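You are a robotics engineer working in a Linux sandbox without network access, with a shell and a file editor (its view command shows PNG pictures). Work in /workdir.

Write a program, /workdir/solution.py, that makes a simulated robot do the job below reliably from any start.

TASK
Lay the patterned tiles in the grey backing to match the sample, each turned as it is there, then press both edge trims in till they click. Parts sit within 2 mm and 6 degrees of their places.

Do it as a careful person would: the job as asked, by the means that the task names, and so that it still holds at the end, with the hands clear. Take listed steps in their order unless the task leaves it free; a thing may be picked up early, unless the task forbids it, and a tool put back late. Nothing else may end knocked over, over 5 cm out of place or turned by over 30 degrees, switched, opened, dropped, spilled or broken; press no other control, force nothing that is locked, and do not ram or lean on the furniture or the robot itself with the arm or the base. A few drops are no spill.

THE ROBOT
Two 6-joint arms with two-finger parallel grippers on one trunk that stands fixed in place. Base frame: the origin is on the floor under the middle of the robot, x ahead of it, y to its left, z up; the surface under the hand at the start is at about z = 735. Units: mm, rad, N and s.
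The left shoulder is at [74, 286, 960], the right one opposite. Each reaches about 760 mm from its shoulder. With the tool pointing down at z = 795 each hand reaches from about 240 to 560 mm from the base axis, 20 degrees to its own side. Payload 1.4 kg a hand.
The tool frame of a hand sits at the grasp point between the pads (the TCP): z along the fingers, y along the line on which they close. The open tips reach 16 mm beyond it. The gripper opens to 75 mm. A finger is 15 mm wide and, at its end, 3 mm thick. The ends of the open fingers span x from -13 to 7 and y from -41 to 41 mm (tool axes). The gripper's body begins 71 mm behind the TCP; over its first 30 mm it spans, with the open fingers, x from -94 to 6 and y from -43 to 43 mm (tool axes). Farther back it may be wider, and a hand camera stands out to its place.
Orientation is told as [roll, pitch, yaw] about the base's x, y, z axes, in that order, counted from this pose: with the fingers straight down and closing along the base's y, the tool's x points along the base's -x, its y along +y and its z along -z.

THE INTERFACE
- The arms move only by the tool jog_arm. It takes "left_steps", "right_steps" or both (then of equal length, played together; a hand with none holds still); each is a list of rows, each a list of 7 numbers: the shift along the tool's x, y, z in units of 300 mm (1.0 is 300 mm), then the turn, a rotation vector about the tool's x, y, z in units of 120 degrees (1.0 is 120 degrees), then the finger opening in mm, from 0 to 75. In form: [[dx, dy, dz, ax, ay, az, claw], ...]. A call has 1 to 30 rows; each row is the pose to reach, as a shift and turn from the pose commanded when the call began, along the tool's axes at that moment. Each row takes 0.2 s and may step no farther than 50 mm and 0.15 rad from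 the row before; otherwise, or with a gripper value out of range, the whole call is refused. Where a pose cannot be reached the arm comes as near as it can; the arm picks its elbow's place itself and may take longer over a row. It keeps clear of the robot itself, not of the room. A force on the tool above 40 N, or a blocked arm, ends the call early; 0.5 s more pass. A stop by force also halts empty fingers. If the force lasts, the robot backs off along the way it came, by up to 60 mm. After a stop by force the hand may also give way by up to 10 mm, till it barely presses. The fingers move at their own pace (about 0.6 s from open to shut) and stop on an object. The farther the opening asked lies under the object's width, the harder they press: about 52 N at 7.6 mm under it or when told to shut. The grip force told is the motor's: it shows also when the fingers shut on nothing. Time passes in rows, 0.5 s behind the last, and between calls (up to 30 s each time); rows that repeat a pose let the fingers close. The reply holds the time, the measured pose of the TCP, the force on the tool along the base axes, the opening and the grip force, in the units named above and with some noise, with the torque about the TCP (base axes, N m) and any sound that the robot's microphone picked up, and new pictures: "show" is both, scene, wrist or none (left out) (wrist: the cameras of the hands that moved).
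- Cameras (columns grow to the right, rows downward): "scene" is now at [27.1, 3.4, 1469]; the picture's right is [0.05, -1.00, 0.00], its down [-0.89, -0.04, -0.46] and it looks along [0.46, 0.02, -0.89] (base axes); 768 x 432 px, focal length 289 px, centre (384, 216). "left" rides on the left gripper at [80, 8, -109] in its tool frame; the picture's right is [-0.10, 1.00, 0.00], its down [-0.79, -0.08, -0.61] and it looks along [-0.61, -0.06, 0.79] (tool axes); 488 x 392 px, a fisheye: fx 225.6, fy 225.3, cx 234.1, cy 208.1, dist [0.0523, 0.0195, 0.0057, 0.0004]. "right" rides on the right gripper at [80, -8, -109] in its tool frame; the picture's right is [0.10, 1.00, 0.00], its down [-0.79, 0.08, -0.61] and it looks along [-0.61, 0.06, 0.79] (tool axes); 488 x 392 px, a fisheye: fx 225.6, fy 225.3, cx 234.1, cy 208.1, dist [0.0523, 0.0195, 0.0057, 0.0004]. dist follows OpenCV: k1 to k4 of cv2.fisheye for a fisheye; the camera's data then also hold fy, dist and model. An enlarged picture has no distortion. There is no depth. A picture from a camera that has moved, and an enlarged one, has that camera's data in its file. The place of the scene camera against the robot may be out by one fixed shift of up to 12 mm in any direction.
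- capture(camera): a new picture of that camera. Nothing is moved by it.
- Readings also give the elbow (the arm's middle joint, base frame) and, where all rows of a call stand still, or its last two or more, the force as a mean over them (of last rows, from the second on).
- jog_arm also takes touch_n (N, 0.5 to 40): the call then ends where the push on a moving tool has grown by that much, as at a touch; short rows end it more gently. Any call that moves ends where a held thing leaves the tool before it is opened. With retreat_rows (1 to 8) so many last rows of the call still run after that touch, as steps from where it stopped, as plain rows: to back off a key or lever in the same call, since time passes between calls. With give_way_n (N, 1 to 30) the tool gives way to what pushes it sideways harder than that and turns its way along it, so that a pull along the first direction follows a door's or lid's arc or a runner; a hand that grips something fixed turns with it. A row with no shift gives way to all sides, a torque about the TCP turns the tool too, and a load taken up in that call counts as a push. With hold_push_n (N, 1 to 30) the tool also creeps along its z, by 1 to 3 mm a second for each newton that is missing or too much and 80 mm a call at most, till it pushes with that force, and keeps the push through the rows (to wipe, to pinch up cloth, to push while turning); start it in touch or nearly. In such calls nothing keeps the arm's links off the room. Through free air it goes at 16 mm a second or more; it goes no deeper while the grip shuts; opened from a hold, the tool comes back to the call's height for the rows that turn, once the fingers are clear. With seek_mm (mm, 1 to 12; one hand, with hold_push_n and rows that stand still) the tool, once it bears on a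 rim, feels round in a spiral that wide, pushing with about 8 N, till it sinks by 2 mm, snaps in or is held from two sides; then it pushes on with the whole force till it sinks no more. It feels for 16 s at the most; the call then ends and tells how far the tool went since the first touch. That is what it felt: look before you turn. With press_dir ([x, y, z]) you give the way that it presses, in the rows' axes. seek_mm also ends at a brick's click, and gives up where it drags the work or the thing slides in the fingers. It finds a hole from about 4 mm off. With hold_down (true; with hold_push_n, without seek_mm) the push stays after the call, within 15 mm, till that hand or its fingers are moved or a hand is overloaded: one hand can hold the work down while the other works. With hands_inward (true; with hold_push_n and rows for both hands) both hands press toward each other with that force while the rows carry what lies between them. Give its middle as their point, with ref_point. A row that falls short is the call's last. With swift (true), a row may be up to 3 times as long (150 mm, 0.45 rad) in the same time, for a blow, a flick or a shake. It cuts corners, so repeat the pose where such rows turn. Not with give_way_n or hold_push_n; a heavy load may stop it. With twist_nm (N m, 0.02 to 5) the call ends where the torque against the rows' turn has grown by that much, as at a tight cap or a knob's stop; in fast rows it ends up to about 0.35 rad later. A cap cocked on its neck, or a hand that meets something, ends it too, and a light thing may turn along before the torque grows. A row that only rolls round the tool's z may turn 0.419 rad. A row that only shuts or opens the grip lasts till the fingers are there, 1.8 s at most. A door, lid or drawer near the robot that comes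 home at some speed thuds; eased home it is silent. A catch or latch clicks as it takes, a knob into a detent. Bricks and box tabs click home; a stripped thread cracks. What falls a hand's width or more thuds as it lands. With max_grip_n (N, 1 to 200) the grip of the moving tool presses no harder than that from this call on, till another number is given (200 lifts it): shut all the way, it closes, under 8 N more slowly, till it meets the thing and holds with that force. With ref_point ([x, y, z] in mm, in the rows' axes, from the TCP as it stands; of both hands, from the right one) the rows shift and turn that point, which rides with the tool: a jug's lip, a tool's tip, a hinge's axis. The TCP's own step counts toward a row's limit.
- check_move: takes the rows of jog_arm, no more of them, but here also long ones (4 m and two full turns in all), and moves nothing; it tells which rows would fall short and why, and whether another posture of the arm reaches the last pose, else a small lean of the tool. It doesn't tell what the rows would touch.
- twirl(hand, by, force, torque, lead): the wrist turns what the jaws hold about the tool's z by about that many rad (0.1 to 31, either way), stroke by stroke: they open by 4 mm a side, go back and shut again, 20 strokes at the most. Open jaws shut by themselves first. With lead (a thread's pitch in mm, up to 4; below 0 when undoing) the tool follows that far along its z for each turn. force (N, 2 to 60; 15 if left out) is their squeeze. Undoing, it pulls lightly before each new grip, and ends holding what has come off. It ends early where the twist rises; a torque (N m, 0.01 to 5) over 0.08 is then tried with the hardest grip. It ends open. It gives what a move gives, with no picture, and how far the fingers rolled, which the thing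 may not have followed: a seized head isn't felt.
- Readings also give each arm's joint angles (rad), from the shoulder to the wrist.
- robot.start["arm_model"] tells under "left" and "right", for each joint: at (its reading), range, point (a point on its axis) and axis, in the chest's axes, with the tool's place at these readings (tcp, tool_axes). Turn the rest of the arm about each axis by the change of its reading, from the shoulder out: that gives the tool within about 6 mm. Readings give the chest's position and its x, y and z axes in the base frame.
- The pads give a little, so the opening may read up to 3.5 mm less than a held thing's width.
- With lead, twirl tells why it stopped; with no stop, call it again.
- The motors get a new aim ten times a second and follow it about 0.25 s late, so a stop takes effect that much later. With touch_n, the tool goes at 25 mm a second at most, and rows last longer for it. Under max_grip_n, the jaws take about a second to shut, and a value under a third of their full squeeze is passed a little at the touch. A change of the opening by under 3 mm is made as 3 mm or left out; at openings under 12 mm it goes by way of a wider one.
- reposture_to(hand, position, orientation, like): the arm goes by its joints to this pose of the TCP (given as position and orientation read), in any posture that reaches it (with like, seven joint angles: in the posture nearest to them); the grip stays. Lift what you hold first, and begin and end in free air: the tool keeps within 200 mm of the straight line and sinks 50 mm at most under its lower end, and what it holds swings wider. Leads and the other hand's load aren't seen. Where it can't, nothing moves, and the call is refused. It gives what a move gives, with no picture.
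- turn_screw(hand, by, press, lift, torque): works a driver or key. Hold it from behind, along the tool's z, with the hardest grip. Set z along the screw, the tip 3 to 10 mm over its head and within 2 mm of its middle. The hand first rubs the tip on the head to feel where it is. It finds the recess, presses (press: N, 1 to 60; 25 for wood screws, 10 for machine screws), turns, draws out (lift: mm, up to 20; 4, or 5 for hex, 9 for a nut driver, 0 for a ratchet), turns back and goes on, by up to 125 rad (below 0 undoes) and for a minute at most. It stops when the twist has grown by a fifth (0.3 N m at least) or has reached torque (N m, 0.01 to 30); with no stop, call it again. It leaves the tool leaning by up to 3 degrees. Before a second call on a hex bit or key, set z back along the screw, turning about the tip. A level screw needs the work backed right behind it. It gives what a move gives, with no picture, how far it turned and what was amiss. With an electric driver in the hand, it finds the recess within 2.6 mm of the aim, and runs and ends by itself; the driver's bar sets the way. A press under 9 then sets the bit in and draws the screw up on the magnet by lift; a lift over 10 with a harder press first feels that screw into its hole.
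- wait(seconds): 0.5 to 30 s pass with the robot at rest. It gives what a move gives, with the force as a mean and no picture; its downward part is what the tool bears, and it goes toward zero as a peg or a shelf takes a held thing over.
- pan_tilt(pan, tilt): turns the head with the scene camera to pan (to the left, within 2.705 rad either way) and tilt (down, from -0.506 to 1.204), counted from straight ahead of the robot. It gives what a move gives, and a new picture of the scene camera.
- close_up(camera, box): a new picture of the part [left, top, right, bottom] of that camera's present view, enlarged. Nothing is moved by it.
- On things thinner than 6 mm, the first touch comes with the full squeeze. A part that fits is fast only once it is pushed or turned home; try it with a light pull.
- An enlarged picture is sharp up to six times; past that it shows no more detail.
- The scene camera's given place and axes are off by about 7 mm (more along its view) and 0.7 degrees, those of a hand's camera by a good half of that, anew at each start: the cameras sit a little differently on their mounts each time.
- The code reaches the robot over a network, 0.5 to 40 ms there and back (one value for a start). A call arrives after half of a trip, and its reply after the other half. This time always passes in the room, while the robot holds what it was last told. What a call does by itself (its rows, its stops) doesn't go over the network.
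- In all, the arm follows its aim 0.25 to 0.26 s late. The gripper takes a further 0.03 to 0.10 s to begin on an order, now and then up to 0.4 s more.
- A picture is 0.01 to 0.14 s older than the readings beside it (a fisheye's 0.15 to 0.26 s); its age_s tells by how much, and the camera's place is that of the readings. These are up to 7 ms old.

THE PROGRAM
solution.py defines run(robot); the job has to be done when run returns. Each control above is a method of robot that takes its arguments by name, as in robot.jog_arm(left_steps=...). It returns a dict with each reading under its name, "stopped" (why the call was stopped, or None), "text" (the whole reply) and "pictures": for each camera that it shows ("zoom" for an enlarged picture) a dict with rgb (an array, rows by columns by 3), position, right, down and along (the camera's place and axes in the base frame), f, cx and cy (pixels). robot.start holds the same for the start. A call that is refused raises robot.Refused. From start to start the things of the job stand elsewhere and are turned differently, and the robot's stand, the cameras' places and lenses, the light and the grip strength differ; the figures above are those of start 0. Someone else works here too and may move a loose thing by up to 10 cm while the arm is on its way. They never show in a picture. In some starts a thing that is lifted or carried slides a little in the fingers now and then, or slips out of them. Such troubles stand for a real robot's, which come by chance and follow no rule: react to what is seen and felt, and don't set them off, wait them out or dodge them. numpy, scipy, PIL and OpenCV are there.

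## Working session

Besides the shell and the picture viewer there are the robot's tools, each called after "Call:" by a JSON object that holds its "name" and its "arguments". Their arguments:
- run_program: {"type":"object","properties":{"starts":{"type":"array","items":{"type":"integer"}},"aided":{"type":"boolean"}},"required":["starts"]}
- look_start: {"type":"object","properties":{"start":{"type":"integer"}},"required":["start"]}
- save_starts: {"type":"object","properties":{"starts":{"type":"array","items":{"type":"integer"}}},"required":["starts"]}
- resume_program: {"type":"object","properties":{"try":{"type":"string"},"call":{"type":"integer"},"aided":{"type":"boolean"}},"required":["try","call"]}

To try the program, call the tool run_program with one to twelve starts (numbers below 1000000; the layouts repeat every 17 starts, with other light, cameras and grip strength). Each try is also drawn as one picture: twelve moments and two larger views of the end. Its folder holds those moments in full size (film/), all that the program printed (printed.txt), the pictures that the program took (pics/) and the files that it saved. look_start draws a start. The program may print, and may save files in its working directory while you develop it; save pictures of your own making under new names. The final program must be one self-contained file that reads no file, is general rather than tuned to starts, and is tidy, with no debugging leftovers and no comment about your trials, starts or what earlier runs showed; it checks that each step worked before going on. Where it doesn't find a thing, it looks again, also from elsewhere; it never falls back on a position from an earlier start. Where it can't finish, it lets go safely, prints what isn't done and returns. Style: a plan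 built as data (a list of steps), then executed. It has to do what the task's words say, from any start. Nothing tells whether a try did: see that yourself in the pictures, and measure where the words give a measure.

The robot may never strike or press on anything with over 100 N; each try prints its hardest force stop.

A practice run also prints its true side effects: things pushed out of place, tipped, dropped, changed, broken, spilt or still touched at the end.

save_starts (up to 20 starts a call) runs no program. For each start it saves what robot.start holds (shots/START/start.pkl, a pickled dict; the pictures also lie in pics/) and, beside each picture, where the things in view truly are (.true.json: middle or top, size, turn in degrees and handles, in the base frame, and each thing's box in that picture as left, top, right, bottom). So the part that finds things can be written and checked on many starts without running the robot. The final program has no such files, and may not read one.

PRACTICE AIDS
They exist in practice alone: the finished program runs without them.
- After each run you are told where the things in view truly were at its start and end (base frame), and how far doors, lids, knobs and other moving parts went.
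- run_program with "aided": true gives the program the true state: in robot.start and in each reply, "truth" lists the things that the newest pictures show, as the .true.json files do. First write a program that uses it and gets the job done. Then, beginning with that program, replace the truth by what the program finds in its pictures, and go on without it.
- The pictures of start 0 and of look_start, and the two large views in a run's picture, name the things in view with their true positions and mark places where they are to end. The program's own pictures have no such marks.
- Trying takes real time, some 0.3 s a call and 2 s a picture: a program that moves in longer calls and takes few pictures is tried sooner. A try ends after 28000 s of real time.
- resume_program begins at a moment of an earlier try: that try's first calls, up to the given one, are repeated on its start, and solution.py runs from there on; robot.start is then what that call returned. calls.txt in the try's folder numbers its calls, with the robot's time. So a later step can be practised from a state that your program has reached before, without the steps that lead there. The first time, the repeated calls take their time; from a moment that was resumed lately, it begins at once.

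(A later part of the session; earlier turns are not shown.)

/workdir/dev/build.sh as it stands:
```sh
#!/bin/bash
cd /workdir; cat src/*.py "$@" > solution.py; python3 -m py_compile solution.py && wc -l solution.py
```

```bash
cd /workdir; cat src/f_find.py; cat dev/lg.sh
```

```text
# ---------------------------------------------------------------- finding things

TILE_ROUGH = {kind: tile_edges(kind, 7) for kind in KINDS}
TILE_FINE = {kind: tile_edges(kind, 2.5) for kind in KINDS}
TILE_PLAIN = {kind: edges._replace(mix=np.full_like(edges.mix, ANY_MIX)) for kind, edges in TILE_FINE.items()}
TILE_PATTERN = {kind: chosen(edges, np.abs(edges.points).max(axis=1) < TILE_HALF - 2) for kind, edges in TILE_FINE.items()}
TRIM_ROUGH, TRIM_FINE = trim_edges(10), trim_edges(3)
TRIM_END, TRIM_STUB = (chosen(TRIM_FINE, TRIM_FINE.points[:, 1] > TRIM_HALF[1] - length) for length in (1, 23))
TILE_LEANS = [turn(Z * way) @ X * lean * DEG for lean in (15, 30, 45, 60) for way in np.arange(8) * QUARTER / 2]
LOOSE_TILE = belief(12, 0.1)
STANDING_TRIM = belief((8, 8, 0.5), (0.002, 0.002, 0.05))
HELD_TRIM = belief((0.5, 5, 0.3), 0.002)
FACE = lattice((21, 3), (21, 3), (0, 1))
RIM = lattice((75, 150), (150, 5), (0, 1))
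TINTS, GREY_TINTS = np.array([MIXES[kind] for kind in KINDS]), (0.25, 0.12, 0.08)


def coloured(kind, quarter):
    """Which points of a tile's face are coloured (1), white (-1) or on the border (0)."""
    patch = (pattern(kind) @ turn(Z * quarter * QUARTER)[:2, :2].T).astype(np.float32)
    depth = np.array([cv2.pointPolygonTest(patch, tuple(point[:2]), True) for point in FACE])
    return np.sign(depth) * (np.abs(depth) > 2)


FACES = {(kind, quarter): coloured(kind, quarter) for kind in KINDS for quarter in range(4)}


def read_face(picture, frame, free=None):
    """The kind and the quarter turn of the pattern at this pose, and how well they fit, from 0 to 1."""
    seen = picture.in_view(frame, FACE, free)
    rgb = picture.read(picture.rgb, picture.project(carry(frame, FACE)))[:, 0]
    tint = rgb / (rgb.mean(axis=1, keepdims=True) + 1)
    best = (None, 0, 0.0)
    for (kind, quarter), face in FACES.items():
        colour, white = tint[seen & (face > 0)], tint[seen & (face < 0)]
        if min(len(colour), len(white)) > 12:
            contrast = colour.mean(axis=0) - white.mean(axis=0)
            score = contrast @ contrast / (contrast @ contrast + 2 * (colour.var(axis=0) + white.var(axis=0)).sum() + 1e-3)
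            if KINDS[np.argmax(TINTS @ contrast)] == kind and score > best[2]:
                best = (kind, quarter, score)
    return best


def fit_backing(picture, frame, contents, free=None):
    """The fit of the backing with the parts that lie in it, whose patterns help."""
    fit = Fit(frame, 0.0, 0, None)
    bodies = [carry(part.frame, body) for part in contents for body in part.bodies]
    patterns = [placed(part.frame, TILE_PATTERN[part.kind]) for part in contents if part.kind in KINDS]
    for reaches in ((9, 6, 4), (3, 2, 1.2)):
        edges = backing_edges(inv(fit.frame)[:3, 3], 4)
        edges = chosen(edges, picture.in_view(fit.frame, edges.points, picture.masked(fit.frame, bodies, 2)))
        fit = picture.fit(frame, joined([edges] + patterns), reaches, belief(20, 0.07), free, fit.frame)
    return fit


def search_backing(picture, eye, x_range, y_range, yaws, contents=(), free=None):
    """The backing in the camera's frame, wherever it lies near the xy plane of the frame that `eye` is in."""
    best, edges = None, rough_backing_edges()
    for lean in ((0, 0, 0), (4, 0, 0), (-4, 0, 0), (0, 4, 0), (0, -4, 0)):
        plane = inv(pose(eye[:3, 3], turn(np.array(lean) * DEG) @ eye[:3, :3]))
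        view = TopView(picture, plane, x_range, y_range, 2.5, free)
        for _, place in view.search(edges, yaws, 0.05, 30, least_seen=0.5, most=3):
            fit = fit_backing(picture, plane @ place, contents, free)
            if best is None or fit.count * fit.support > best.count * best.support:
                best = fit
        if best and best.support > 0.85:
            break
    return best if best and best.support > 0.7 and best.count > 250 else None


def search_sample(picture, easel):
    """The top of the sample's tiles in the camera's frame, wherever it is near the xy plane of `easel`."""
    rough, fine = sample_edges(12), sample_edges(5)
    for depth in (0, -20, 20, -40, 40, -65, 65, -90, 90):
        plane = easel @ pose(Z * depth)
        view = TopView(picture, plane, (-170, 170), (-280, 280), 2.0)
        for _, place in view.search(rough, np.arange(-12, 13, 3) * DEG, 0.05, 30, least_seen=0.9, most=3):
            fit = picture.fit(plane @ place, fine, (6, 4, 3, 3, 2, 2), belief(30, 0.2))
            if fit.count > 0.9 * len(fine.mix):
                return fit.frame
    return None


def refit_tile(picture, kind, guess, level, spread):
    """The best fit of a tile within `spread` of the guess, or else leaning any way from the `level` pose there.

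    Several depths are tried, as a tile's side can pass for its top.
    """
    ray, shifts = guess[:3, 3] / norm(guess[:3, 3]), lattice((spread, 1), (spread, 1), (0, 1))
    leaning = [level @ pose(rotation=turn(lean)) for lean in TILE_LEANS]
    best, most = guess, 0
    for frame, depth in itertools.product([guess] + leaning, (0, 7, -7, 15, -15)):
        start = picture.best_shift(pose(ray * depth) @ frame, TILE_ROUGH[kind], shifts)
        if frame is not guess:
            start = picture.fit(start, TILE_FINE[kind], (5, 4), belief(12, 0.25)).frame
        fit = picture.fit(start, TILE_FINE[kind], (4, 2.5, 1.5), LOOSE_TILE)
        merit = fit.count * (1 - abs(depth) / 150) * (1 if frame is guess else 0.85)
        if merit > most:
            best, most = fit.frame, merit
            if fit.support > 0.92:
                break
    return picture.fit(best, TILE_PLAIN[kind], (1.5, 0.8, 0.8), LOOSE_TILE)


def fit_held_tile(picture, kind, frame, closing):
    """The fit of a tile between the pads, where it can only slide and pivot; `closing` is its axis across them."""
    across = np.eye(3)[closing]
    edges = joined([TILE_PLAIN[kind], upright_edges(across, inv(frame)[:3, 3])])

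    def fit(pivot, shifts, prior):
        start = picture.best_shift(frame @ pose(rotation=turn(across * pivot)), TILE_ROUGH[kind], shifts)
        start = picture.fit(frame, TILE_FINE[kind], (2.5, 1.5), prior, start=start).frame
        return picture.fit(frame, edges, (1.2, 0.8, 0.8), prior, start=start)

    best = fit(0, lattice((0, 1), (0, 1), (4, 0.5)), belief(0.3 - 0.15 * across + 5 * Z, 0.004 + 0.05 * across))
    if best.support < 0.9:
        slides, prior = lattice(*((8 * (1 - share), 1) for share in across)), belief(5 - 4.7 * across, 0.02 + 0.3 * across)
        slid = max((fit(pivot * DEG, slides, prior) for pivot in (0, -7, 7, -15, 15)), key=lambda other: other.count)
        best = slid if slid.support > best.support + 0.07 else best
    return best


def shows(picture, kind, frame, clearness):
    """Whether the tile at this pose has this pattern, turned this way."""
    seen_kind, quarter, score = read_face(picture, frame)
    return (seen_kind, quarter) == (kind, 0) and score > clearness


def search_tiles(picture, plane, x_range, y_range, free=None):
    """The tiles near the xy plane of `plane`, as (kind, pose in the camera's frame, whether the fit is a sure one)."""
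    view, found = TopView(picture, plane, x_range, y_range, 2.0, free), []
    for kind in KINDS:
        for score, place in view.search(TILE_ROUGH[kind], np.arange(0, 360, 6) * DEG, 0.25, 20, least_seen=0.6, most=20):
            fit = picture.fit(plane @ place, TILE_FINE[kind], (5, 3, 2, 1), LOOSE_TILE, free)
            if fit.support > 0.75 and fit.count > 0.45 * len(TILE_FINE[kind].mix) and shows(picture, kind, fit.frame, 0.55):
                found.append((1 + fit.support, kind, fit.frame, True))
            elif score > 0.55 and shows(picture, kind, plane @ place, 0.35):
                found.append((score, kind, plane @ place, False))
    kept = []
    for _, kind, frame, sure in sorted(found, key=lambda item: -item[0]):
        if all(norm(np.cross(frame[:3, 3], other[:3, 3])) > 25 * norm(frame[:3, 3]) for _, other, _ in kept):
            kept.append((kind, frame, sure))
    return kept


def fit_trim(picture, frame, spread, free=None):
    """A standing trim's fit, looked for within `spread` across and along it."""
    shifts = lattice((spread[0], 1), (spread[1], 1), (0, 1))
    return picture.fit(picture.best_shift(frame, TRIM_FINE, shifts, free), TRIM_FINE, (3, 2, 1.2), STANDING_TRIM, free)


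def fit_held_trim(picture, frame, spread):
    """The fit of a held trim's near end, looked for within `spread` along it."""
    start = picture.best_shift(frame, TRIM_STUB, lattice((1, 1), (spread, 0.5), (0, 1)))
    return picture.fit(start, TRIM_STUB, (2, 1.2), HELD_TRIM)


def shows_trim(picture, fit):
    """Whether a fit is that of a trim whose end at +y is in view."""
    return fit.support > 0.4 and picture.fit(fit.frame, TRIM_END, (2,), HELD_TRIM).count > 7


def stands_out(picture, frame, free=None):
    """Whether a trim at this pose looks more like metal than the board on both sides, along most of its length."""
    middle = lattice((0, 1), (130, 5), (0, 1))

    def metal(offset):
        shade = picture.read(picture.rgb, picture.project(carry(frame, middle + offset)))[:, 0]
        return (shade @ MIXES["blue"]) / (shade.mean(axis=1) + 1)

    beside = [np.min([metal((side * x, 0, -TRIM_HEIGHT)) for x in (10, 16, 24)], axis=0) for side in (-1, 1)]
    seen = picture.in_view(frame, middle, free)
    return np.sum(seen & (metal(0) > np.maximum(*beside) + 0.05)) > 0.7 * seen.sum()


def same_line(a, b):
    """Whether two poses are those of one trim."""
    offsets = carry(inv(a) @ b, [Y * -60, Y * 60])
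    return np.abs(offsets[:, 0]).max() < 18 and abs(offsets[:, 1].mean()) < 250


def search_trims(picture, plane, x_range, y_range, free=None):
    """The trims that stand with their tops near the xy plane of `plane`, as poses in the camera's frame."""
    view, found = TopView(picture, plane, x_range, y_range, 2.0, free), []
    for _, place in view.search(TRIM_ROUGH, np.arange(0, 180, 1.5) * DEG, 0.75, 20, least_seen=0.6, most=30):
        if not any(same_line(other, plane @ place) for other in found):
            fit = fit_trim(picture, plane @ place, (2, 24), free)
            if fit.support > 0.55 and stands_out(picture, fit.frame, free):
                found.append(fit.frame)
    return found


def best_span(places, votes, reach, halves):
    """The sum of the votes in the best span, and its middle, which is within `reach` of 0."""
    order = np.argsort(places)
    totals = np.r_[0, np.cumsum(votes[order])]
    middles, halves = (values.ravel() for values in np.meshgrid(np.arange(-reach, reach + 0.1, 0.5), halves))
    low, high = (np.searchsorted(places[order], middles + sign * halves) for sign in (-1, 1))
    best = np.argmax(totals[high] - totals[low] - halves / 10 - np.abs(middles) / 100)
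    return totals[high[best]] - totals[low[best]], middles[best]


def fit_fallen_trim(picture, kit, marks, guess, spread):
    """The pose in the backing's frame of a trim that is within `spread` of the guess, or None.

    Whichever face is up, the trim is the band in which the marks, seen from above, look as grey as the backing's rim.
    Grey counts for less where it spreads right across, as glare does.
    """
    marks, rim = (points[picture.in_view(kit, points)] for points in (marks, RIM))
    if min(len(marks), len(rim)) < 10:
        return None
    shade, white = (picture.read(picture.rgb, picture.project(carry(kit, points)))[:, 0] for points in (marks, rim))
    shade /= np.median(white, axis=0) + 1
    level = shade.mean(axis=1)
    grey = (level > np.where(marks[:, 2] == 0, 0.8, 0.4)) & np.all(shade @ TINTS.T < np.outer(level, GREY_TINTS), axis=1)
    eye = inv(kit)[:3, 3]
    x, y, _ = carry(inv(guess), eye + (marks - eye) * ((guess[2, 3] - eye[2]) / (marks[:, 2:] - eye[2]))).T
    near = (np.abs(y) < 115) & (np.abs(x) < spread[0] + 40)
    rows = np.unique(np.round(y[near] / 9), return_inverse=True)[1]
    votes = np.where(grey[near], 1 - (np.bincount(rows, grey[near]) / np.bincount(rows))[rows], -1.5)
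    _, across, slant = max((*best_span((x + slant * y)[near], votes, spread[0], np.arange(4.5, 12)), slant)
                           for slant in np.arange(-spread[0], spread[0] + 1, 2) * DEG / 4)
    inside = np.abs(x + slant * y - across) < 3.5
    if np.sum(grey & inside & near) < max(12, 0.8 * np.sum(inside & near)):
        return None
    along = best_span(y[inside], np.where(grey[inside], 1, -2), spread[1], [TRIM_HALF[1]])[1]
    return guess @ flat(across, 0, 0, slant) @ pose(Y * along)
#!/bin/bash
# lg.sh run from to
grep -v 'jog.*\[".* joints allow[^"]*"\]$' /workdir/runs/$1/log.txt | awk -v a=${2:-0} -v b=${3:-99999} '$1>=a && $1<=b' | sed -e 's/  */ /g' -e 's/\[ /[/g' -e 's/ \]/]/g' | cut -c1-${4:-170}
```

```bash
cd /workdir; dev/build.sh; tail -5 solution.py | cut -c1-150
```

```text
2019 solution.py
    for step in GIVING_UP if undone else ():
        perform(job, step, robot.Refused)
    if not perform(job, WITHDRAW, robot.Refused):
        undone.append(WITHDRAW)
    print("Not done: " + "; ".join(step.title for step in undone) if undone else "The tiles are laid and both trims have clicked home.")
```

Call:
{"name": "run_program", "arguments": {"starts": [102,103,104,105,106,107,108,109,110,111,112,113]}}

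```text
start 102: the program ran to its end; ended at 588 s after 460 calls; force stops 0; side effects: none; picture: runs/026_start102/film.png
truly, at the start (base frame, mm): yellow patterned tile middle [435.0, -200.0, 759.0], turned 87.0 degrees; blue patterned tile middle [345.0, 250.0, 759.0], turned -93.0 degrees; green patterned tile middle [390.0, 340.0, 759.0], turned 177.0 degrees; blue patterned tile middle [390.0, -290.0, 759.0], turned -177.0 degrees; yellow patterned tile middle [435.0, 250.0, 759.0], turned -90.0 degrees; blue patterned tile middle [345.0, -200.0, 759.0], turned 3.0 degrees; yellow patterned tile middle [480.0, -290.0, 759.0], turned -93.0 degrees; green patterned tile middle [525.0, -200.0, 759.0], turned -180.0 degrees; yellow patterned tile middle [525.0, 250.0, 759.0], turned 93.0 degrees; blue patterned tile middle [480.0, 340.0, 759.0], turned 90.0 degrees; aluminium edge trim middle [270.0, 0.0, 757.0], turned -74.0 degrees; aluminium edge trim middle [591.0, -30.0, 757.0], turned -92.0 degrees; grey tile backing middle [415.0, 25.0, 758.0], turned -90.0 degrees; tiling kit board middle [515.0, 25.0, 745.0], turned -90.0 degrees
truly, at the end (base frame, mm): yellow patterned tile middle [443.0, -84.0, 769.0], turned -90.0 degrees; blue patterned tile middle [442.0, 78.0, 769.0], turned -90.0 degrees; green patterned tile middle [442.0, 25.0, 769.0], turned -90.0 degrees; blue patterned tile middle [388.0, -83.0, 769.0], turned 180.0 degrees; yellow patterned tile middle [389.0, 79.0, 769.0], turned -180.0 degrees; blue patterned tile middle [442.0, -29.0, 769.0], turned 0.0 degrees; yellow patterned tile middle [388.0, -30.0, 769.0], turned 90.0 degrees; green patterned tile middle [388.0, 25.0, 769.0], turned 91.0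 degrees; yellow patterned tile middle [442.0, 133.0, 769.0], turned 0.0 degrees; blue patterned tile middle [388.0, 133.0, 769.0], turned 90.0 degrees; aluminium edge trim middle [351.0, 25.0, 769.0], turned -90.0 degrees; aluminium edge trim middle [479.0, 25.0, 769.0], turned -90.0 degrees; orange work t-shirt middle [410.0, -604.0, 776.0], its own corners (two of the hem, then the upper outer ends) [[274.0, -560.0, 737.0], [410.0, -586.0, 736.0], [324.0, -681.0, 738.0], [340.0, -525.0, 736.0]], the middle of its top edge [549.0, -613.0, 744.0], 13% lying open
The tiles are laid and both trims have clicked home.

start 103: the program ran to its end; ended at 601 s after 488 calls; force stops 0; side effects: none; picture: runs/026_start103/film.png
truly, at the start (base frame, mm): yellow patterned tile middle [385.0, -150.0, 759.0], turned 87.0 degrees; blue patterned tile middle [295.0, 300.0, 759.0], turned -93.0 degrees; green patterned tile middle [340.0, 390.0, 759.0], turned 177.0 degrees; blue patterned tile middle [340.0, -240.0, 759.0], turned -177.0 degrees; yellow patterned tile middle [385.0, 300.0, 759.0], turned -90.0 degrees; blue patterned tile middle [295.0, -150.0, 759.0], turned 3.0 degrees; yellow patterned tile middle [430.0, -240.0, 759.0], turned -93.0 degrees; green patterned tile middle [475.0, -150.0, 759.0], turned 180.0 degrees; yellow patterned tile middle [475.0, 300.0, 759.0], turned 93.0 degrees; blue patterned tile middle [430.0, 390.0, 759.0], turned 90.0 degrees; aluminium edge trim middle [223.0, -37.0, 757.0], turned -94.0 degrees; aluminium edge trim middle [554.0, -101.0, 757.0], turned 79.0 degrees; grey tile backing middle [365.0, 75.0, 758.0], turned -90.0 degrees; tiling kit board middle [465.0, 75.0, 745.0], turned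 -90.0 degrees; finished border sample middle [660.0, 75.0, 830.0], turned -90.0 degrees
truly, at the end (base frame, mm): yellow patterned tile middle [338.0, 21.0, 769.0], turned 90.0 degrees; blue patterned tile middle [393.0, 129.0, 769.0], turned -90.0 degrees; green patterned tile middle [392.0, 75.0, 769.0], turned -90.0 degrees; blue patterned tile middle [338.0, -33.0, 769.0], turned -180.0 degrees; yellow patterned tile middle [392.0, 183.0, 769.0], turned 0.0 degrees; blue patterned tile middle [392.0, 21.0, 769.0], turned 0.0 degrees; yellow patterned tile middle [393.0, -33.0, 769.0], turned -90.0 degrees; green patterned tile middle [338.0, 75.0, 769.0], turned 90.0 degrees; yellow patterned tile middle [338.0, 129.0, 769.0], turned -180.0 degrees; blue patterned tile middle [338.0, 183.0, 769.0], turned 90.0 degrees; aluminium edge trim middle [301.0, 75.0, 769.0], turned -90.0 degrees; aluminium edge trim middle [429.0, 75.0, 769.0], turned 90.0 degrees; orange work t-shirt middle [360.0, -554.0, 776.0], its own corners (two of the hem, then the upper outer ends) [[224.0, -510.0, 737.0], [360.0, -536.0, 736.0], [274.0, -631.0, 738.0], [290.0, -475.0, 736.0]], the middle of its top edge [499.0, -563.0, 744.0], 13% lying open
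The tiles are laid and both trims have clicked home.

start 104: the program ran to its end; ended at 632 s after 507 calls; force stops 0; side effects: none; picture: runs/026_start104/film.png
truly, at the start (base frame, mm): yellow patterned tile middle [435.0, -100.0, 759.0], turned 87.0 degrees; blue patterned tile middle [345.0, 350.0, 759.0], turned -93.0 degrees; green patterned tile middle [390.0, 440.0, 759.0], turned 177.0 degrees; blue patterned tile middle [390.0, -190.0, 759.0], turned -177.0 degrees; yellow patterned tile middle [435.0, 350.0, 759.0], turned -90.0 degrees; blue patterned tile middle [345.0, -100.0, 759.0], turned 3.0 degrees; yellow patterned tile middle [480.0, -190.0, 759.0], turned -93.0 degrees; green patterned tile middle [525.0, -100.0, 759.0], turned -180.0 degrees; yellow patterned tile middle [525.0, 350.0, 759.0], turned 93.0 degrees; blue patterned tile middle [480.0, 440.0, 759.0], turned 90.0 degrees; aluminium edge trim middle [252.0, -24.0, 757.0], turned -91.0 degrees; aluminium edge trim middle [548.0, 76.0, 757.0], turned -94.0 degrees; grey tile backing middle [415.0, 125.0, 758.0], turned -90.0 degrees; orange work t-shirt middle [410.0, -504.0, 776.0], its own corners (two of the hem, then the upper outer ends) [[274.0, -460.0, 737.0], [410.0, -486.0, 736.0], [324.0, -581.0, 738.0], [340.0, -425.0, 736.0]], the middle of its top edge [549.0, -513.0, 744.0], 13% lying open; tiling kit board middle [515.0, 125.0, 745.0], turned -90.0 degrees; finished border sample middle [710.0, 125.0, 830.0], turned -90.0 degrees
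truly, at the end (base frame, mm): yellow patterned tile middle [388.0, 71.0, 769.0], turned 90.0 degrees; blue patterned tile middle [388.0, 233.0, 769.0], turned 90.0 degrees; green patterned tile middle [442.0, 125.0, 769.0], turned -90.0 degrees; blue patterned tile middle [388.0, 16.0, 769.0], turned -180.0 degrees; yellow patterned tile middle [442.0, 233.0, 769.0], turned 0.0 degrees; blue patterned tile middle [442.0, 179.0, 769.0], turned -90.0 degrees; yellow patterned tile middle [442.0, 17.0, 769.0], turned -90.0 degrees; green patterned tile middle [388.0, 125.0, 769.0], turned 90.0 degrees; yellow patterned tile middle [388.0, 179.0, 769.0], turned 180.0 degrees; blue patterned tile middle [442.0, 71.0, 769.0], turned 0.0 degrees; aluminium edge trim middle [351.0, 125.0, 769.0], turned -90.0 degrees; aluminium edge trim middle [479.0, 125.0, 769.0], turned -90.0 degrees; orange work t-shirt middle [410.0, -504.0, 776.0], its own corners (two of the hem, then the upper outer ends) [[274.0, -460.0, 737.0], [410.0, -486.0, 736.0], [324.0, -581.0, 738.0], [340.0, -425.0, 736.0]], the middle of its top edge [549.0, -513.0, 744.0], 13% lying open; grey tile backing middle [415.0, 125.0, 758.0], turned -90.0 degrees
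The tiles are laid and both trims have clicked home.

start 105: the program ran to its end; ended at 689 s after 534 calls; force stops 0; side effects: none; picture: runs/026_start105/film.png
truly, at the start (base frame, mm): yellow patterned tile middle [485.0, -100.0, 759.0], turned 87.0 degrees; blue patterned tile middle [395.0, 350.0, 759.0], turned -93.0 degrees; green patterned tile middle [440.0, 440.0, 759.0], turned 177.0 degrees; blue patterned tile middle [440.0, -190.0, 759.0], turned -177.0 degrees; yellow patterned tile middle [485.0, 350.0, 759.0], turned -90.0 degrees; blue patterned tile middle [395.0, -100.0, 759.0], turned 3.0 degrees; yellow patterned tile middle [530.0, -190.0, 759.0], turned -93.0 degrees; green patterned tile middle [575.0, -100.0, 759.0], turned -180.0 degrees; yellow patterned tile middle [575.0, 350.0, 759.0], turned 93.0 degrees; blue patterned tile middle [530.0, 440.0, 759.0], turned 90.0 degrees; aluminium edge trim middle [595.0, 125.0, 757.0], turned -90.0 degrees; aluminium edge trim middle [659.0, 100.0, 757.0], turned -89.0 degrees; orange work t-shirt middle [460.0, -504.0, 776.0], its own corners (two of the hem, then the upper outer ends) [[324.0, -460.0, 737.0], [460.0, -486.0, 736.0], [374.0, -581.0, 738.0], [390.0, -425.0, 736.0]], the middle of its top edge [599.0, -513.0, 744.0], 13% lying open; grey tile backing middle [465.0, 125.0, 758.0], turned -90.0 degrees; tiling kit board middle [565.0, 125.0, 745.0], turned -90.0 degrees
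truly, at the end (base frame, mm): yellow patterned tile middle [438.0, 71.0, 769.0], turned 90.0 degrees; blue patterned tile middle [438.0, 233.0, 769.0], turned 90.0 degrees; green patterned tile middle [438.0, 125.0, 769.0], turned 90.0 degrees; blue patterned tile middle [438.0, 17.0, 769.0], turned -180.0 degrees; yellow patterned tile middle [492.0, 233.0, 769.0], turned 0.0 degrees; blue patterned tile middle [493.0, 71.0, 769.0], turned 0.0 degrees; yellow patterned tile middle [492.0, 17.0, 769.0], turned -90.0 degrees; green patterned tile middle [492.0, 125.0, 769.0], turned -90.0 degrees; yellow patterned tile middle [438.0, 179.0, 769.0], turned -180.0 degrees; blue patterned tile middle [492.0, 179.0, 769.0], turned -90.0 degrees; aluminium edge trim middle [401.0, 125.0, 769.0], turned -90.0 degrees; aluminium edge trim middle [529.0, 125.0, 769.0], turned -90.0 degrees; orange work t-shirt middle [460.0, -504.0, 776.0], its own corners (two of the hem, then the upper outer ends) [[324.0, -460.0, 737.0], [460.0, -486.0, 736.0], [374.0, -581.0, 738.0], [390.0, -425.0, 736.0]], the middle of its top edge [599.0, -513.0, 744.0], 13% lying open; grey tile backing middle [465.0, 125.0, 758.0], turned -90.0 degrees
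lay the tile in row 2, column 3: the right arm stopped in row 9 (right hand): the held thing left the tool; the commanded pose is now the measured one
lay the tile in row 2, column 3: the left arm stopped in row 4 (left hand): the held thing left the tool; the commanded pose is now the measured one
The tiles are laid and both trims have clicked home.

start 106: the program ran to its end; ended at 770 s after 626 calls; force stops 0; side effects: none; picture: runs/026_start106/film.png
truly, at the start (base frame, mm): yellow patterned tile middle [435.0, -200.0, 759.0], turned 87.0 degrees; blue patterned tile middle [345.0, 250.0, 759.0], turned -93.0 degrees; green patterned tile middle [390.0, 340.0, 759.0], turned 177.0 degrees; blue patterned tile middle [390.0, -290.0, 759.0], turned -177.0 degrees; yellow patterned tile middle [435.0, 250.0, 759.0], turned -90.0 degrees; blue patterned tile middle [345.0, -200.0, 759.0], turned 3.0 degrees; yellow patterned tile middle [480.0, -290.0, 759.0], turned -93.0 degrees; green patterned tile middle [525.0, -200.0, 759.0], turned -180.0 degrees; yellow patterned tile middle [525.0, 250.0, 759.0], turned 93.0 degrees; blue patterned tile middle [480.0, 340.0, 759.0], turned 90.0 degrees; aluminium edge trim middle [545.0, 25.0, 757.0], turned -90.0 degrees; aluminium edge trim middle [608.0, -144.0, 757.0], turned -92.0 degrees; grey tile backing middle [415.0, 25.0, 758.0], turned -90.0 degrees; tiling kit board middle [515.0, 25.0, 745.0], turned -90.0 degrees
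truly, at the end (base frame, mm): yellow patterned tile middle [388.0, -29.0, 769.0], turned 90.0 degrees; blue patterned tile middle [388.0, 133.0, 769.0], turned 90.0 degrees; green patterned tile middle [442.0, 25.0, 769.0], turned -90.0 degrees; blue patterned tile middle [442.0, -29.0, 769.0], turned 0.0 degrees; yellow patterned tile middle [442.0, 133.0, 769.0], turned 0.0 degrees; blue patterned tile middle [389.0, -83.0, 769.0], turned 180.0 degrees; yellow patterned tile middle [443.0, -83.0, 769.0], turned -90.0 degrees; green patterned tile middle [388.0, 25.0, 769.0], turned 90.0 degrees; yellow patterned tile middle [389.0, 79.0, 769.0], turned -180.0 degrees; blue patterned tile middle [443.0, 79.0, 769.0], turned -90.0 degrees; aluminium edge trim middle [351.0, 25.0, 769.0], turned -90.0 degrees; aluminium edge trim middle [479.0, 25.0, 769.0], turned -90.0 degrees; orange work t-shirt middle [410.0, -604.0, 776.0], its own corners (two of the hem, then the upper outer ends) [[274.0, -560.0, 737.0], [410.0, -586.0, 736.0], [324.0, -681.0, 738.0], [340.0, -525.0, 736.0]], the middle of its top edge [549.0, -613.0, 744.0], 13% lying open
lay the tile in row 1, column 5: the left arm stopped in row 6 (left hand): the held thing left the tool; the commanded pose is now the measured one
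lay the tile in row 2, column 5: the left arm stopped in row 13 (left hand): the held thing left the tool; the commanded pose is now the measured one
press the far trim into its slot: the trim did not go into its slot
press the far trim into its slot: the trim did not go into its slot
press the far trim into its slot: the trim did not go into its slot
The tiles are laid and both trims have clicked home.

start 107: the program ran to its end; ended at 669 s after 532 calls; force stops 0; side effects: none; picture: runs/026_start107/film.png
truly, at the start (base frame, mm): yellow patterned tile middle [485.0, -200.0, 759.0], turned 87.0 degrees; blue patterned tile middle [395.0, 250.0, 759.0], turned -93.0 degrees; green patterned tile middle [440.0, 340.0, 759.0], turned 177.0 degrees; blue patterned tile middle [440.0, -290.0, 759.0], turned -177.0 degrees; yellow patterned tile middle [485.0, 250.0, 759.0], turned -90.0 degrees; blue patterned tile middle [395.0, -200.0, 759.0], turned 3.0 degrees; yellow patterned tile middle [530.0, -290.0, 759.0], turned -93.0 degrees; green patterned tile middle [575.0, -200.0, 759.0], turned -180.0 degrees; yellow patterned tile middle [575.0, 250.0, 759.0], turned 93.0 degrees; blue patterned tile middle [530.0, 340.0, 759.0], turned 90.0 degrees; aluminium edge trim middle [595.0, 25.0, 757.0], turned -90.0 degrees; aluminium edge trim middle [640.0, 25.0, 757.0], turned -90.0 degrees; grey tile backing middle [465.0, 25.0, 758.0], turned -90.0 degrees; tiling kit board middle [565.0, 25.0, 745.0], turned -90.0 degrees
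truly, at the end (base frame, mm): yellow patterned tile middle [492.0, -83.0, 769.0], turned -90.0 degrees; blue patterned tile middle [438.0, 133.0, 769.0], turned 90.0 degrees; green patterned tile middle [438.0, 25.0, 769.0], turned 90.0 degrees; blue patterned tile middle [492.0, -29.0, 769.0], turned 0.0 degrees; yellow patterned tile middle [438.0, 79.0, 769.0], turned 180.0 degrees; blue patterned tile middle [438.0, -83.0, 769.0], turned -180.0 degrees; yellow patterned tile middle [438.0, -29.0, 769.0], turned 90.0 degrees; green patterned tile middle [492.0, 25.0, 769.0], turned -90.0 degrees; yellow patterned tile middle [492.0, 133.0, 769.0], turned 0.0 degrees; blue patterned tile middle [492.0, 79.0, 769.0], turned -90.0 degrees; aluminium edge trim middle [401.0, 25.0, 769.0], turned -90.0 degrees; aluminium edge trim middle [529.0, 25.0, 769.0], turned -90.0 degrees; orange work t-shirt middle [460.0, -604.0, 776.0], its own corners (two of the hem, then the upper outer ends) [[324.0, -560.0, 737.0], [460.0, -586.0, 736.0], [374.0, -681.0, 738.0], [390.0, -525.0, 736.0]], the middle of its top edge [599.0, -613.0, 744.0], 13% lying open
The tiles are laid and both trims have clicked home.

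start 108: the program ran to its end; ended at 596 s after 466 calls; force stops 0; side effects: none; picture: runs/026_start108/film.png
truly, at the start (base frame, mm): yellow patterned tile middle [485.0, -100.0, 759.0], turned 87.0 degrees; blue patterned tile middle [395.0, 350.0, 759.0], turned -93.0 degrees; green patterned tile middle [440.0, 440.0, 759.0], turned 177.0 degrees; blue patterned tile middle [440.0, -190.0, 759.0], turned -177.0 degrees; yellow patterned tile middle [485.0, 350.0, 759.0], turned -90.0 degrees; blue patterned tile middle [395.0, -100.0, 759.0], turned 3.0 degrees; yellow patterned tile middle [530.0, -190.0, 759.0], turned -93.0 degrees; green patterned tile middle [575.0, -100.0, 759.0], turned -180.0 degrees; yellow patterned tile middle [575.0, 350.0, 759.0], turned 93.0 degrees; blue patterned tile middle [530.0, 440.0, 759.0], turned 90.0 degrees; aluminium edge trim middle [595.0, 125.0, 757.0], turned -90.0 degrees; aluminium edge trim middle [640.0, 125.0, 757.0], turned -90.0 degrees; grey tile backing middle [465.0, 125.0, 758.0], turned -90.0 degrees; tiling kit board middle [565.0, 125.0, 745.0], turned -90.0 degrees; finished border sample middle [760.0, 125.0, 830.0], turned -90.0 degrees
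truly, at the end (base frame, mm): yellow patterned tile middle [438.0, 71.0, 769.0], turned 90.0 degrees; blue patterned tile middle [492.0, 179.0, 769.0], turned -90.0 degrees; green patterned tile middle [438.0, 125.0, 769.0], turned 90.0 degrees; blue patterned tile middle [438.0, 17.0, 769.0], turned 180.0 degrees; yellow patterned tile middle [492.0, 233.0, 769.0], turned 0.0 degrees; blue patterned tile middle [492.0, 71.0, 769.0], turned 0.0 degrees; yellow patterned tile middle [492.0, 17.0, 769.0], turned -90.0 degrees; green patterned tile middle [492.0, 124.0, 769.0], turned -90.0 degrees; yellow patterned tile middle [438.0, 179.0, 769.0], turned -180.0 degrees; blue patterned tile middle [438.0, 233.0, 769.0], turned 90.0 degrees; aluminium edge trim middle [401.0, 125.0, 769.0], turned -90.0 degrees; aluminium edge trim middle [529.0, 125.0, 769.0], turned -90.0 degrees; orange work t-shirt middle [460.0, -504.0, 776.0], its own corners (two of the hem, then the upper outer ends) [[324.0, -460.0, 737.0], [460.0, -486.0, 736.0], [374.0, -581.0, 738.0], [390.0, -425.0, 736.0]], the middle of its top edge [599.0, -513.0, 744.0], 13% lying open; grey tile backing middle [465.0, 125.0, 758.0], turned -90.0 degrees
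The tiles are laid and both trims have clicked home.

start 109: the program ran to its end; ended at 635 s after 475 calls; force stops 0; side effects: none; picture: runs/026_start109/film.png
truly, at the start (base frame, mm): yellow patterned tile middle [435.0, -250.0, 759.0], turned 87.0 degrees; blue patterned tile middle [345.0, 200.0, 759.0], turned -93.0 degrees; green patterned tile middle [390.0, 290.0, 759.0], turned 177.0 degrees; blue patterned tile middle [390.0, -340.0, 759.0], turned -177.0 degrees; yellow patterned tile middle [435.0, 200.0, 759.0], turned -90.0 degrees; blue patterned tile middle [345.0, -250.0, 759.0], turned 3.0 degrees; yellow patterned tile middle [480.0, -340.0, 759.0], turned -93.0 degrees; green patterned tile middle [525.0, -250.0, 759.0], turned -180.0 degrees; yellow patterned tile middle [525.0, 200.0, 759.0], turned 93.0 degrees; blue patterned tile middle [480.0, 290.0, 759.0], turned 90.0 degrees; aluminium edge trim middle [545.0, -25.0, 757.0], turned -90.0 degrees; aluminium edge trim middle [590.0, -25.0, 757.0], turned -90.0 degrees; grey tile backing middle [415.0, -25.0, 758.0], turned -90.0 degrees; tiling kit board middle [515.0, -25.0, 745.0], turned -90.0 degrees
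truly, at the end (base frame, mm): yellow patterned tile middle [389.0, -79.0, 769.0], turned 90.0 degrees; blue patterned tile middle [389.0, 83.0, 769.0], turned 90.0 degrees; green patterned tile middle [388.0, -25.0, 769.0], turned 90.0 degrees; blue patterned tile middle [443.0, -79.0, 769.0], turned 0.0 degrees; yellow patterned tile middle [388.0, 29.0, 769.0], turned -180.0 degrees; blue patterned tile middle [389.0, -133.0, 769.0], turned -180.0 degrees; yellow patterned tile middle [443.0, -133.0, 769.0], turned -90.0 degrees; green patterned tile middle [443.0, -25.0, 769.0], turned -90.0 degrees; yellow patterned tile middle [443.0, 83.0, 769.0], turned 0.0 degrees; blue patterned tile middle [442.0, 29.0, 769.0], turned -90.0 degrees; aluminium edge trim middle [351.0, -25.0, 769.0], turned -90.0 degrees; aluminium edge trim middle [479.0, -25.0, 769.0], turned -90.0 degrees; orange work t-shirt middle [410.0, -654.0, 776.0], its own corners (two of the hem, then the upper outer ends) [[274.0, -610.0, 737.0], [410.0, -636.0, 736.0], [324.0, -731.0, 738.0], [340.0, -575.0, 736.0]], the middle of its top edge [549.0, -663.0, 744.0], 13% lying open
press the far trim into its slot: the trim did not go into its slot
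The tiles are laid and both trims have clicked home.

start 110: the program ran to its end; ended at 537 s after 433 calls; force stops 0; side effects: none; picture: runs/026_start110/film.png
truly, at the start (base frame, mm): yellow patterned tile middle [385.0, -200.0, 759.0], turned 87.0 degrees; blue patterned tile middle [295.0, 250.0, 759.0], turned -93.0 degrees; green patterned tile middle [340.0, 340.0, 759.0], turned 177.0 degrees; blue patterned tile middle [340.0, -290.0, 759.0], turned -177.0 degrees; yellow patterned tile middle [385.0, 250.0, 759.0], turned -90.0 degrees; blue patterned tile middle [295.0, -200.0, 759.0], turned 3.0 degrees; yellow patterned tile middle [430.0, -290.0, 759.0], turned -93.0 degrees; green patterned tile middle [475.0, -200.0, 759.0], turned -180.0 degrees; yellow patterned tile middle [475.0, 250.0, 759.0], turned 93.0 degrees; blue patterned tile middle [430.0, 340.0, 759.0], turned 90.0 degrees; aluminium edge trim middle [495.0, 25.0, 757.0], turned -90.0 degrees; aluminium edge trim middle [540.0, 25.0, 757.0], turned -90.0 degrees; grey tile backing middle [365.0, 25.0, 758.0], turned -90.0 degrees; tiling kit board middle [465.0, 25.0, 745.0], turned -90.0 degrees; finished border sample middle [660.0, 25.0, 830.0], turned -90.0 degrees
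truly, at the end (base frame, mm): yellow patterned tile middle [338.0, -29.0, 769.0], turned 90.0 degrees; blue patterned tile middle [392.0, 79.0, 769.0], turned -90.0 degrees; green patterned tile middle [392.0, 25.0, 769.0], turned -90.0 degrees; blue patterned tile middle [338.0, -83.0, 769.0], turned -180.0 degrees; yellow patterned tile middle [339.0, 79.0, 769.0], turned 180.0 degrees; blue patterned tile middle [392.0, -29.0, 769.0], turned 0.0 degrees; yellow patterned tile middle [392.0, -83.0, 769.0], turned -90.0 degrees; green patterned tile middle [338.0, 25.0, 769.0], turned 90.0 degrees; yellow patterned tile middle [392.0, 133.0, 769.0], turned 0.0 degrees; blue patterned tile middle [338.0, 133.0, 769.0], turned 90.0 degrees; aluminium edge trim middle [301.0, 25.0, 769.0], turned -90.0 degrees; aluminium edge trim middle [429.0, 25.0, 769.0], turned -90.0 degrees; orange work t-shirt middle [360.0, -604.0, 776.0], its own corners (two of the hem, then the upper outer ends) [[224.0, -560.0, 737.0], [360.0, -586.0, 736.0], [274.0, -681.0, 738.0], [290.0, -525.0, 736.0]], the middle of its top edge [499.0, -613.0, 744.0], 13% lying open
The tiles are laid and both trims have clicked home.

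start 111: the program ran to its end; ended at 559 s after 405 calls; force stops 0; side effects: none; picture: runs/026_start111/film.png
truly, at the start (base frame, mm): yellow patterned tile middle [385.0, -100.0, 759.0], turned 87.0 degrees; blue patterned tile middle [295.0, 350.0, 759.0], turned -93.0 degrees; green patterned tile middle [340.0, 440.0, 759.0], turned 177.0 degrees; blue patterned tile middle [340.0, -190.0, 759.0], turned -177.0 degrees; yellow patterned tile middle [385.0, 350.0, 759.0], turned -90.0 degrees; blue patterned tile middle [295.0, -100.0, 759.0], turned 3.0 degrees; yellow patterned tile middle [430.0, -190.0, 759.0], turned -93.0 degrees; green patterned tile middle [475.0, -100.0, 759.0], turned -180.0 degrees; yellow patterned tile middle [475.0, 350.0, 759.0], turned 93.0 degrees; blue patterned tile middle [430.0, 440.0, 759.0], turned 90.0 degrees; aluminium edge trim middle [495.0, 125.0, 757.0], turned -90.0 degrees; aluminium edge trim middle [540.0, 125.0, 757.0], turned -90.0 degrees; grey tile backing middle [365.0, 125.0, 758.0], turned -90.0 degrees; tiling kit board middle [465.0, 125.0, 745.0], turned -90.0 degrees; finished border sample middle [660.0, 125.0, 830.0], turned -90.0 degrees; orange work t-shirt middle [360.0, -504.0, 776.0], its own corners (two of the hem, then the upper outer ends) [[224.0, -460.0, 737.0], [360.0, -486.0, 736.0], [274.0, -581.0, 738.0], [290.0, -425.0, 736.0]], the middle of its top edge [499.0, -513.0, 744.0], 13% lying open
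truly, at the end (base frame, mm): yellow patterned tile middle [338.0, 71.0, 769.0], turned 90.0 degrees; blue patterned tile middle [392.0, 71.0, 769.0], turned 0.0 degrees; green patterned tile middle [392.0, 125.0, 769.0], turned -90.0 degrees; blue patterned tile middle [338.0, 17.0, 769.0], turned -180.0 degrees; yellow patterned tile middle [339.0, 180.0, 769.0], turned 180.0 degrees; blue patterned tile middle [338.0, 233.0, 769.0], turned 90.0 degrees; yellow patterned tile middle [392.0, 17.0, 769.0], turned -90.0 degrees; green patterned tile middle [338.0, 125.0, 769.0], turned 90.0 degrees; yellow patterned tile middle [393.0, 233.0, 769.0], turned 0.0 degrees; blue patterned tile middle [392.0, 179.0, 769.0], turned -90.0 degrees; aluminium edge trim middle [301.0, 125.0, 769.0], turned -90.0 degrees; aluminium edge trim middle [429.0, 125.0, 769.0], turned -90.0 degrees; orange work t-shirt middle [360.0, -504.0, 776.0], its own corners (two of the hem, then the upper outer ends) [[224.0, -460.0, 737.0], [360.0, -486.0, 736.0], [274.0, -581.0, 738.0], [290.0, -425.0, 736.0]], the middle of its top edge [499.0, -513.0, 744.0], 13% lying open; grey tile backing middle [365.0, 125.0, 758.0], turned -90.0 degrees
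The tiles are laid and both trims have clicked home.

start 112: the program ran to its end; ended at 662 s after 504 calls; force stops 0; side effects: none; picture: runs/026_start112/film.png
truly, at the start (base frame, mm): yellow patterned tile middle [335.0, -100.0, 759.0], turned 87.0 degrees; blue patterned tile middle [245.0, 350.0, 759.0], turned -93.0 degrees; green patterned tile middle [290.0, 440.0, 759.0], turned 177.0 degrees; blue patterned tile middle [290.0, -190.0, 759.0], turned -177.0 degrees; yellow patterned tile middle [335.0, 350.0, 759.0], turned -90.0 degrees; blue patterned tile middle [245.0, -100.0, 759.0], turned 3.0 degrees; yellow patterned tile middle [380.0, -190.0, 759.0], turned -93.0 degrees; green patterned tile middle [425.0, -100.0, 759.0], turned -180.0 degrees; yellow patterned tile middle [425.0, 350.0, 759.0], turned 93.0 degrees; blue patterned tile middle [380.0, 440.0, 759.0], turned 90.0 degrees; aluminium edge trim middle [445.0, 125.0, 757.0], turned -90.0 degrees; aluminium edge trim middle [490.0, 125.0, 757.0], turned -90.0 degrees; grey tile backing middle [315.0, 125.0, 758.0], turned -90.0 degrees; tiling kit board middle [415.0, 125.0, 745.0], turned -90.0 degrees; finished border sample middle [610.0, 125.0, 830.0], turned -90.0 degrees; orange work t-shirt middle [310.0, -504.0, 776.0], its own corners (two of the hem, then the upper outer ends) [[174.0, -460.0, 737.0], [310.0, -486.0, 736.0], [224.0, -581.0, 738.0], [240.0, -425.0, 736.0]], the middle of its top edge [449.0, -513.0, 744.0], 13% lying open
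truly, at the end (base frame, mm): yellow patterned tile middle [288.0, 71.0, 769.0], turned 90.0 degrees; blue patterned tile middle [288.0, 233.0, 769.0], turned 90.0 degrees; green patterned tile middle [342.0, 125.0, 769.0], turned -90.0 degrees; blue patterned tile middle [288.0, 18.0, 769.0], turned 180.0 degrees; yellow patterned tile middle [342.0, 233.0, 769.0], turned 0.0 degrees; blue patterned tile middle [342.0, 179.0, 769.0], turned -90.0 degrees; yellow patterned tile middle [342.0, 17.0, 769.0], turned -90.0 degrees; green patterned tile middle [288.0, 125.0, 769.0], turned 90.0 degrees; yellow patterned tile middle [288.0, 179.0, 769.0], turned 180.0 degrees; blue patterned tile middle [342.0, 71.0, 769.0], turned 0.0 degrees; aluminium edge trim middle [251.0, 125.0, 769.0], turned -90.0 degrees; aluminium edge trim middle [379.0, 125.0, 769.0], turned -90.0 degrees; orange work t-shirt middle [310.0, -504.0, 776.0], its own corners (two of the hem, then the upper outer ends) [[174.0, -460.0, 737.0], [310.0, -486.0, 736.0], [224.0, -581.0, 738.0], [240.0, -425.0, 736.0]], the middle of its top edge [449.0, -513.0, 744.0], 13% lying open; grey tile backing middle [315.0, 125.0, 758.0], turned -90.0 degrees; tiling kit board middle [415.0, 125.0, 745.0], turned -90.0 degrees
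press the near trim into its slot: the left arm stopped in row 8 (left hand): the held thing left the tool; the commanded pose is now the measured one
press the near trim into its slot: the trim is not standing
The tiles are laid and both trims have clicked home.

start 113: the program ran to its end; ended at 597 s after 458 calls; force stops 0; side effects: none; picture: runs/026_start113/film.png
truly, at the start (base frame, mm): yellow patterned tile middle [385.0, -200.0, 759.0], turned 87.0 degrees; blue patterned tile middle [295.0, 250.0, 759.0], turned -93.0 degrees; green patterned tile middle [340.0, 340.0, 759.0], turned 177.0 degrees; blue patterned tile middle [340.0, -290.0, 759.0], turned -177.0 degrees; yellow patterned tile middle [385.0, 250.0, 759.0], turned -90.0 degrees; blue patterned tile middle [295.0, -200.0, 759.0], turned 3.0 degrees; yellow patterned tile middle [430.0, -290.0, 759.0], turned -93.0 degrees; green patterned tile middle [475.0, -200.0, 759.0], turned -180.0 degrees; yellow patterned tile middle [475.0, 250.0, 759.0], turned 93.0 degrees; blue patterned tile middle [430.0, 340.0, 759.0], turned 90.0 degrees; aluminium edge trim middle [495.0, 25.0, 757.0], turned -90.0 degrees; aluminium edge trim middle [540.0, 25.0, 757.0], turned -90.0 degrees; grey tile backing middle [365.0, 25.0, 758.0], turned -90.0 degrees; tiling kit board middle [465.0, 25.0, 745.0], turned -90.0 degrees; finished border sample middle [660.0, 25.0, 830.0], turned -90.0 degrees; orange work t-shirt middle [360.0, -604.0, 776.0], its own corners (two of the hem, then the upper outer ends) [[224.0, -560.0, 737.0], [360.0, -586.0, 736.0], [274.0, -681.0, 738.0], [290.0, -525.0, 736.0]], the middle of its top edge [499.0, -613.0, 744.0], 13% lying open
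truly, at the end (base frame, mm): yellow patterned tile middle [392.0, -83.0, 769.0], turned -90.0 degrees; blue patterned tile middle [392.0, 79.0, 769.0], turned -90.0 degrees; green patterned tile middle [392.0, 25.0, 769.0], turned -90.0 degrees; blue patterned tile middle [392.0, -30.0, 769.0], turned 0.0 degrees; yellow patterned tile middle [339.0, 79.0, 769.0], turned 180.0 degrees; blue patterned tile middle [338.0, -83.0, 769.0], turned 180.0 degrees; yellow patterned tile middle [338.0, -29.0, 769.0], turned 90.0 degrees; green patterned tile middle [338.0, 25.0, 769.0], turned 90.0 degrees; yellow patterned tile middle [392.0, 133.0, 769.0], turned 0.0 degrees; blue patterned tile middle [338.0, 133.0, 769.0], turned 90.0 degrees; aluminium edge trim middle [301.0, 25.0, 769.0], turned -90.0 degrees; aluminium edge trim middle [429.0, 25.0, 769.0], turned -90.0 degrees; orange work t-shirt middle [360.0, -604.0, 776.0], its own corners (two of the hem, then the upper outer ends) [[224.0, -560.0, 737.0], [360.0, -586.0, 736.0], [274.0, -681.0, 738.0], [290.0, -525.0, 736.0]], the middle of its top edge [499.0, -613.0, 744.0], 13% lying open
The tiles are laid and both trims have clicked home.
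```

```bash
cd /workdir; cp solution.py dev/solution_026.py; cp -r src /tmp/src_026; ls runs | tail -13; ls runs/026_start106; cat runs/026_start106/printed.txt
```

```text
025_start95
026_start102
026_start103
026_start104
026_start105
026_start106
026_start107
026_start108
026_start109
026_start110
026_start111
026_start112
026_start113
calls.txt
film
film.png
pics
printed.txt
solution.py
lay the tile in row 1, column 5: the left arm stopped in row 6 (left hand): the held thing left the tool; the commanded pose is now the measured one
lay the tile in row 2, column 5: the left arm stopped in row 13 (left hand): the held thing left the tool; the commanded pose is now the measured one
press the far trim into its slot: the trim did not go into its slot
press the far trim into its slot: the trim did not go into its slot
press the far trim into its slot: the trim did not go into its slot
The tiles are laid and both trims have clicked home.
```

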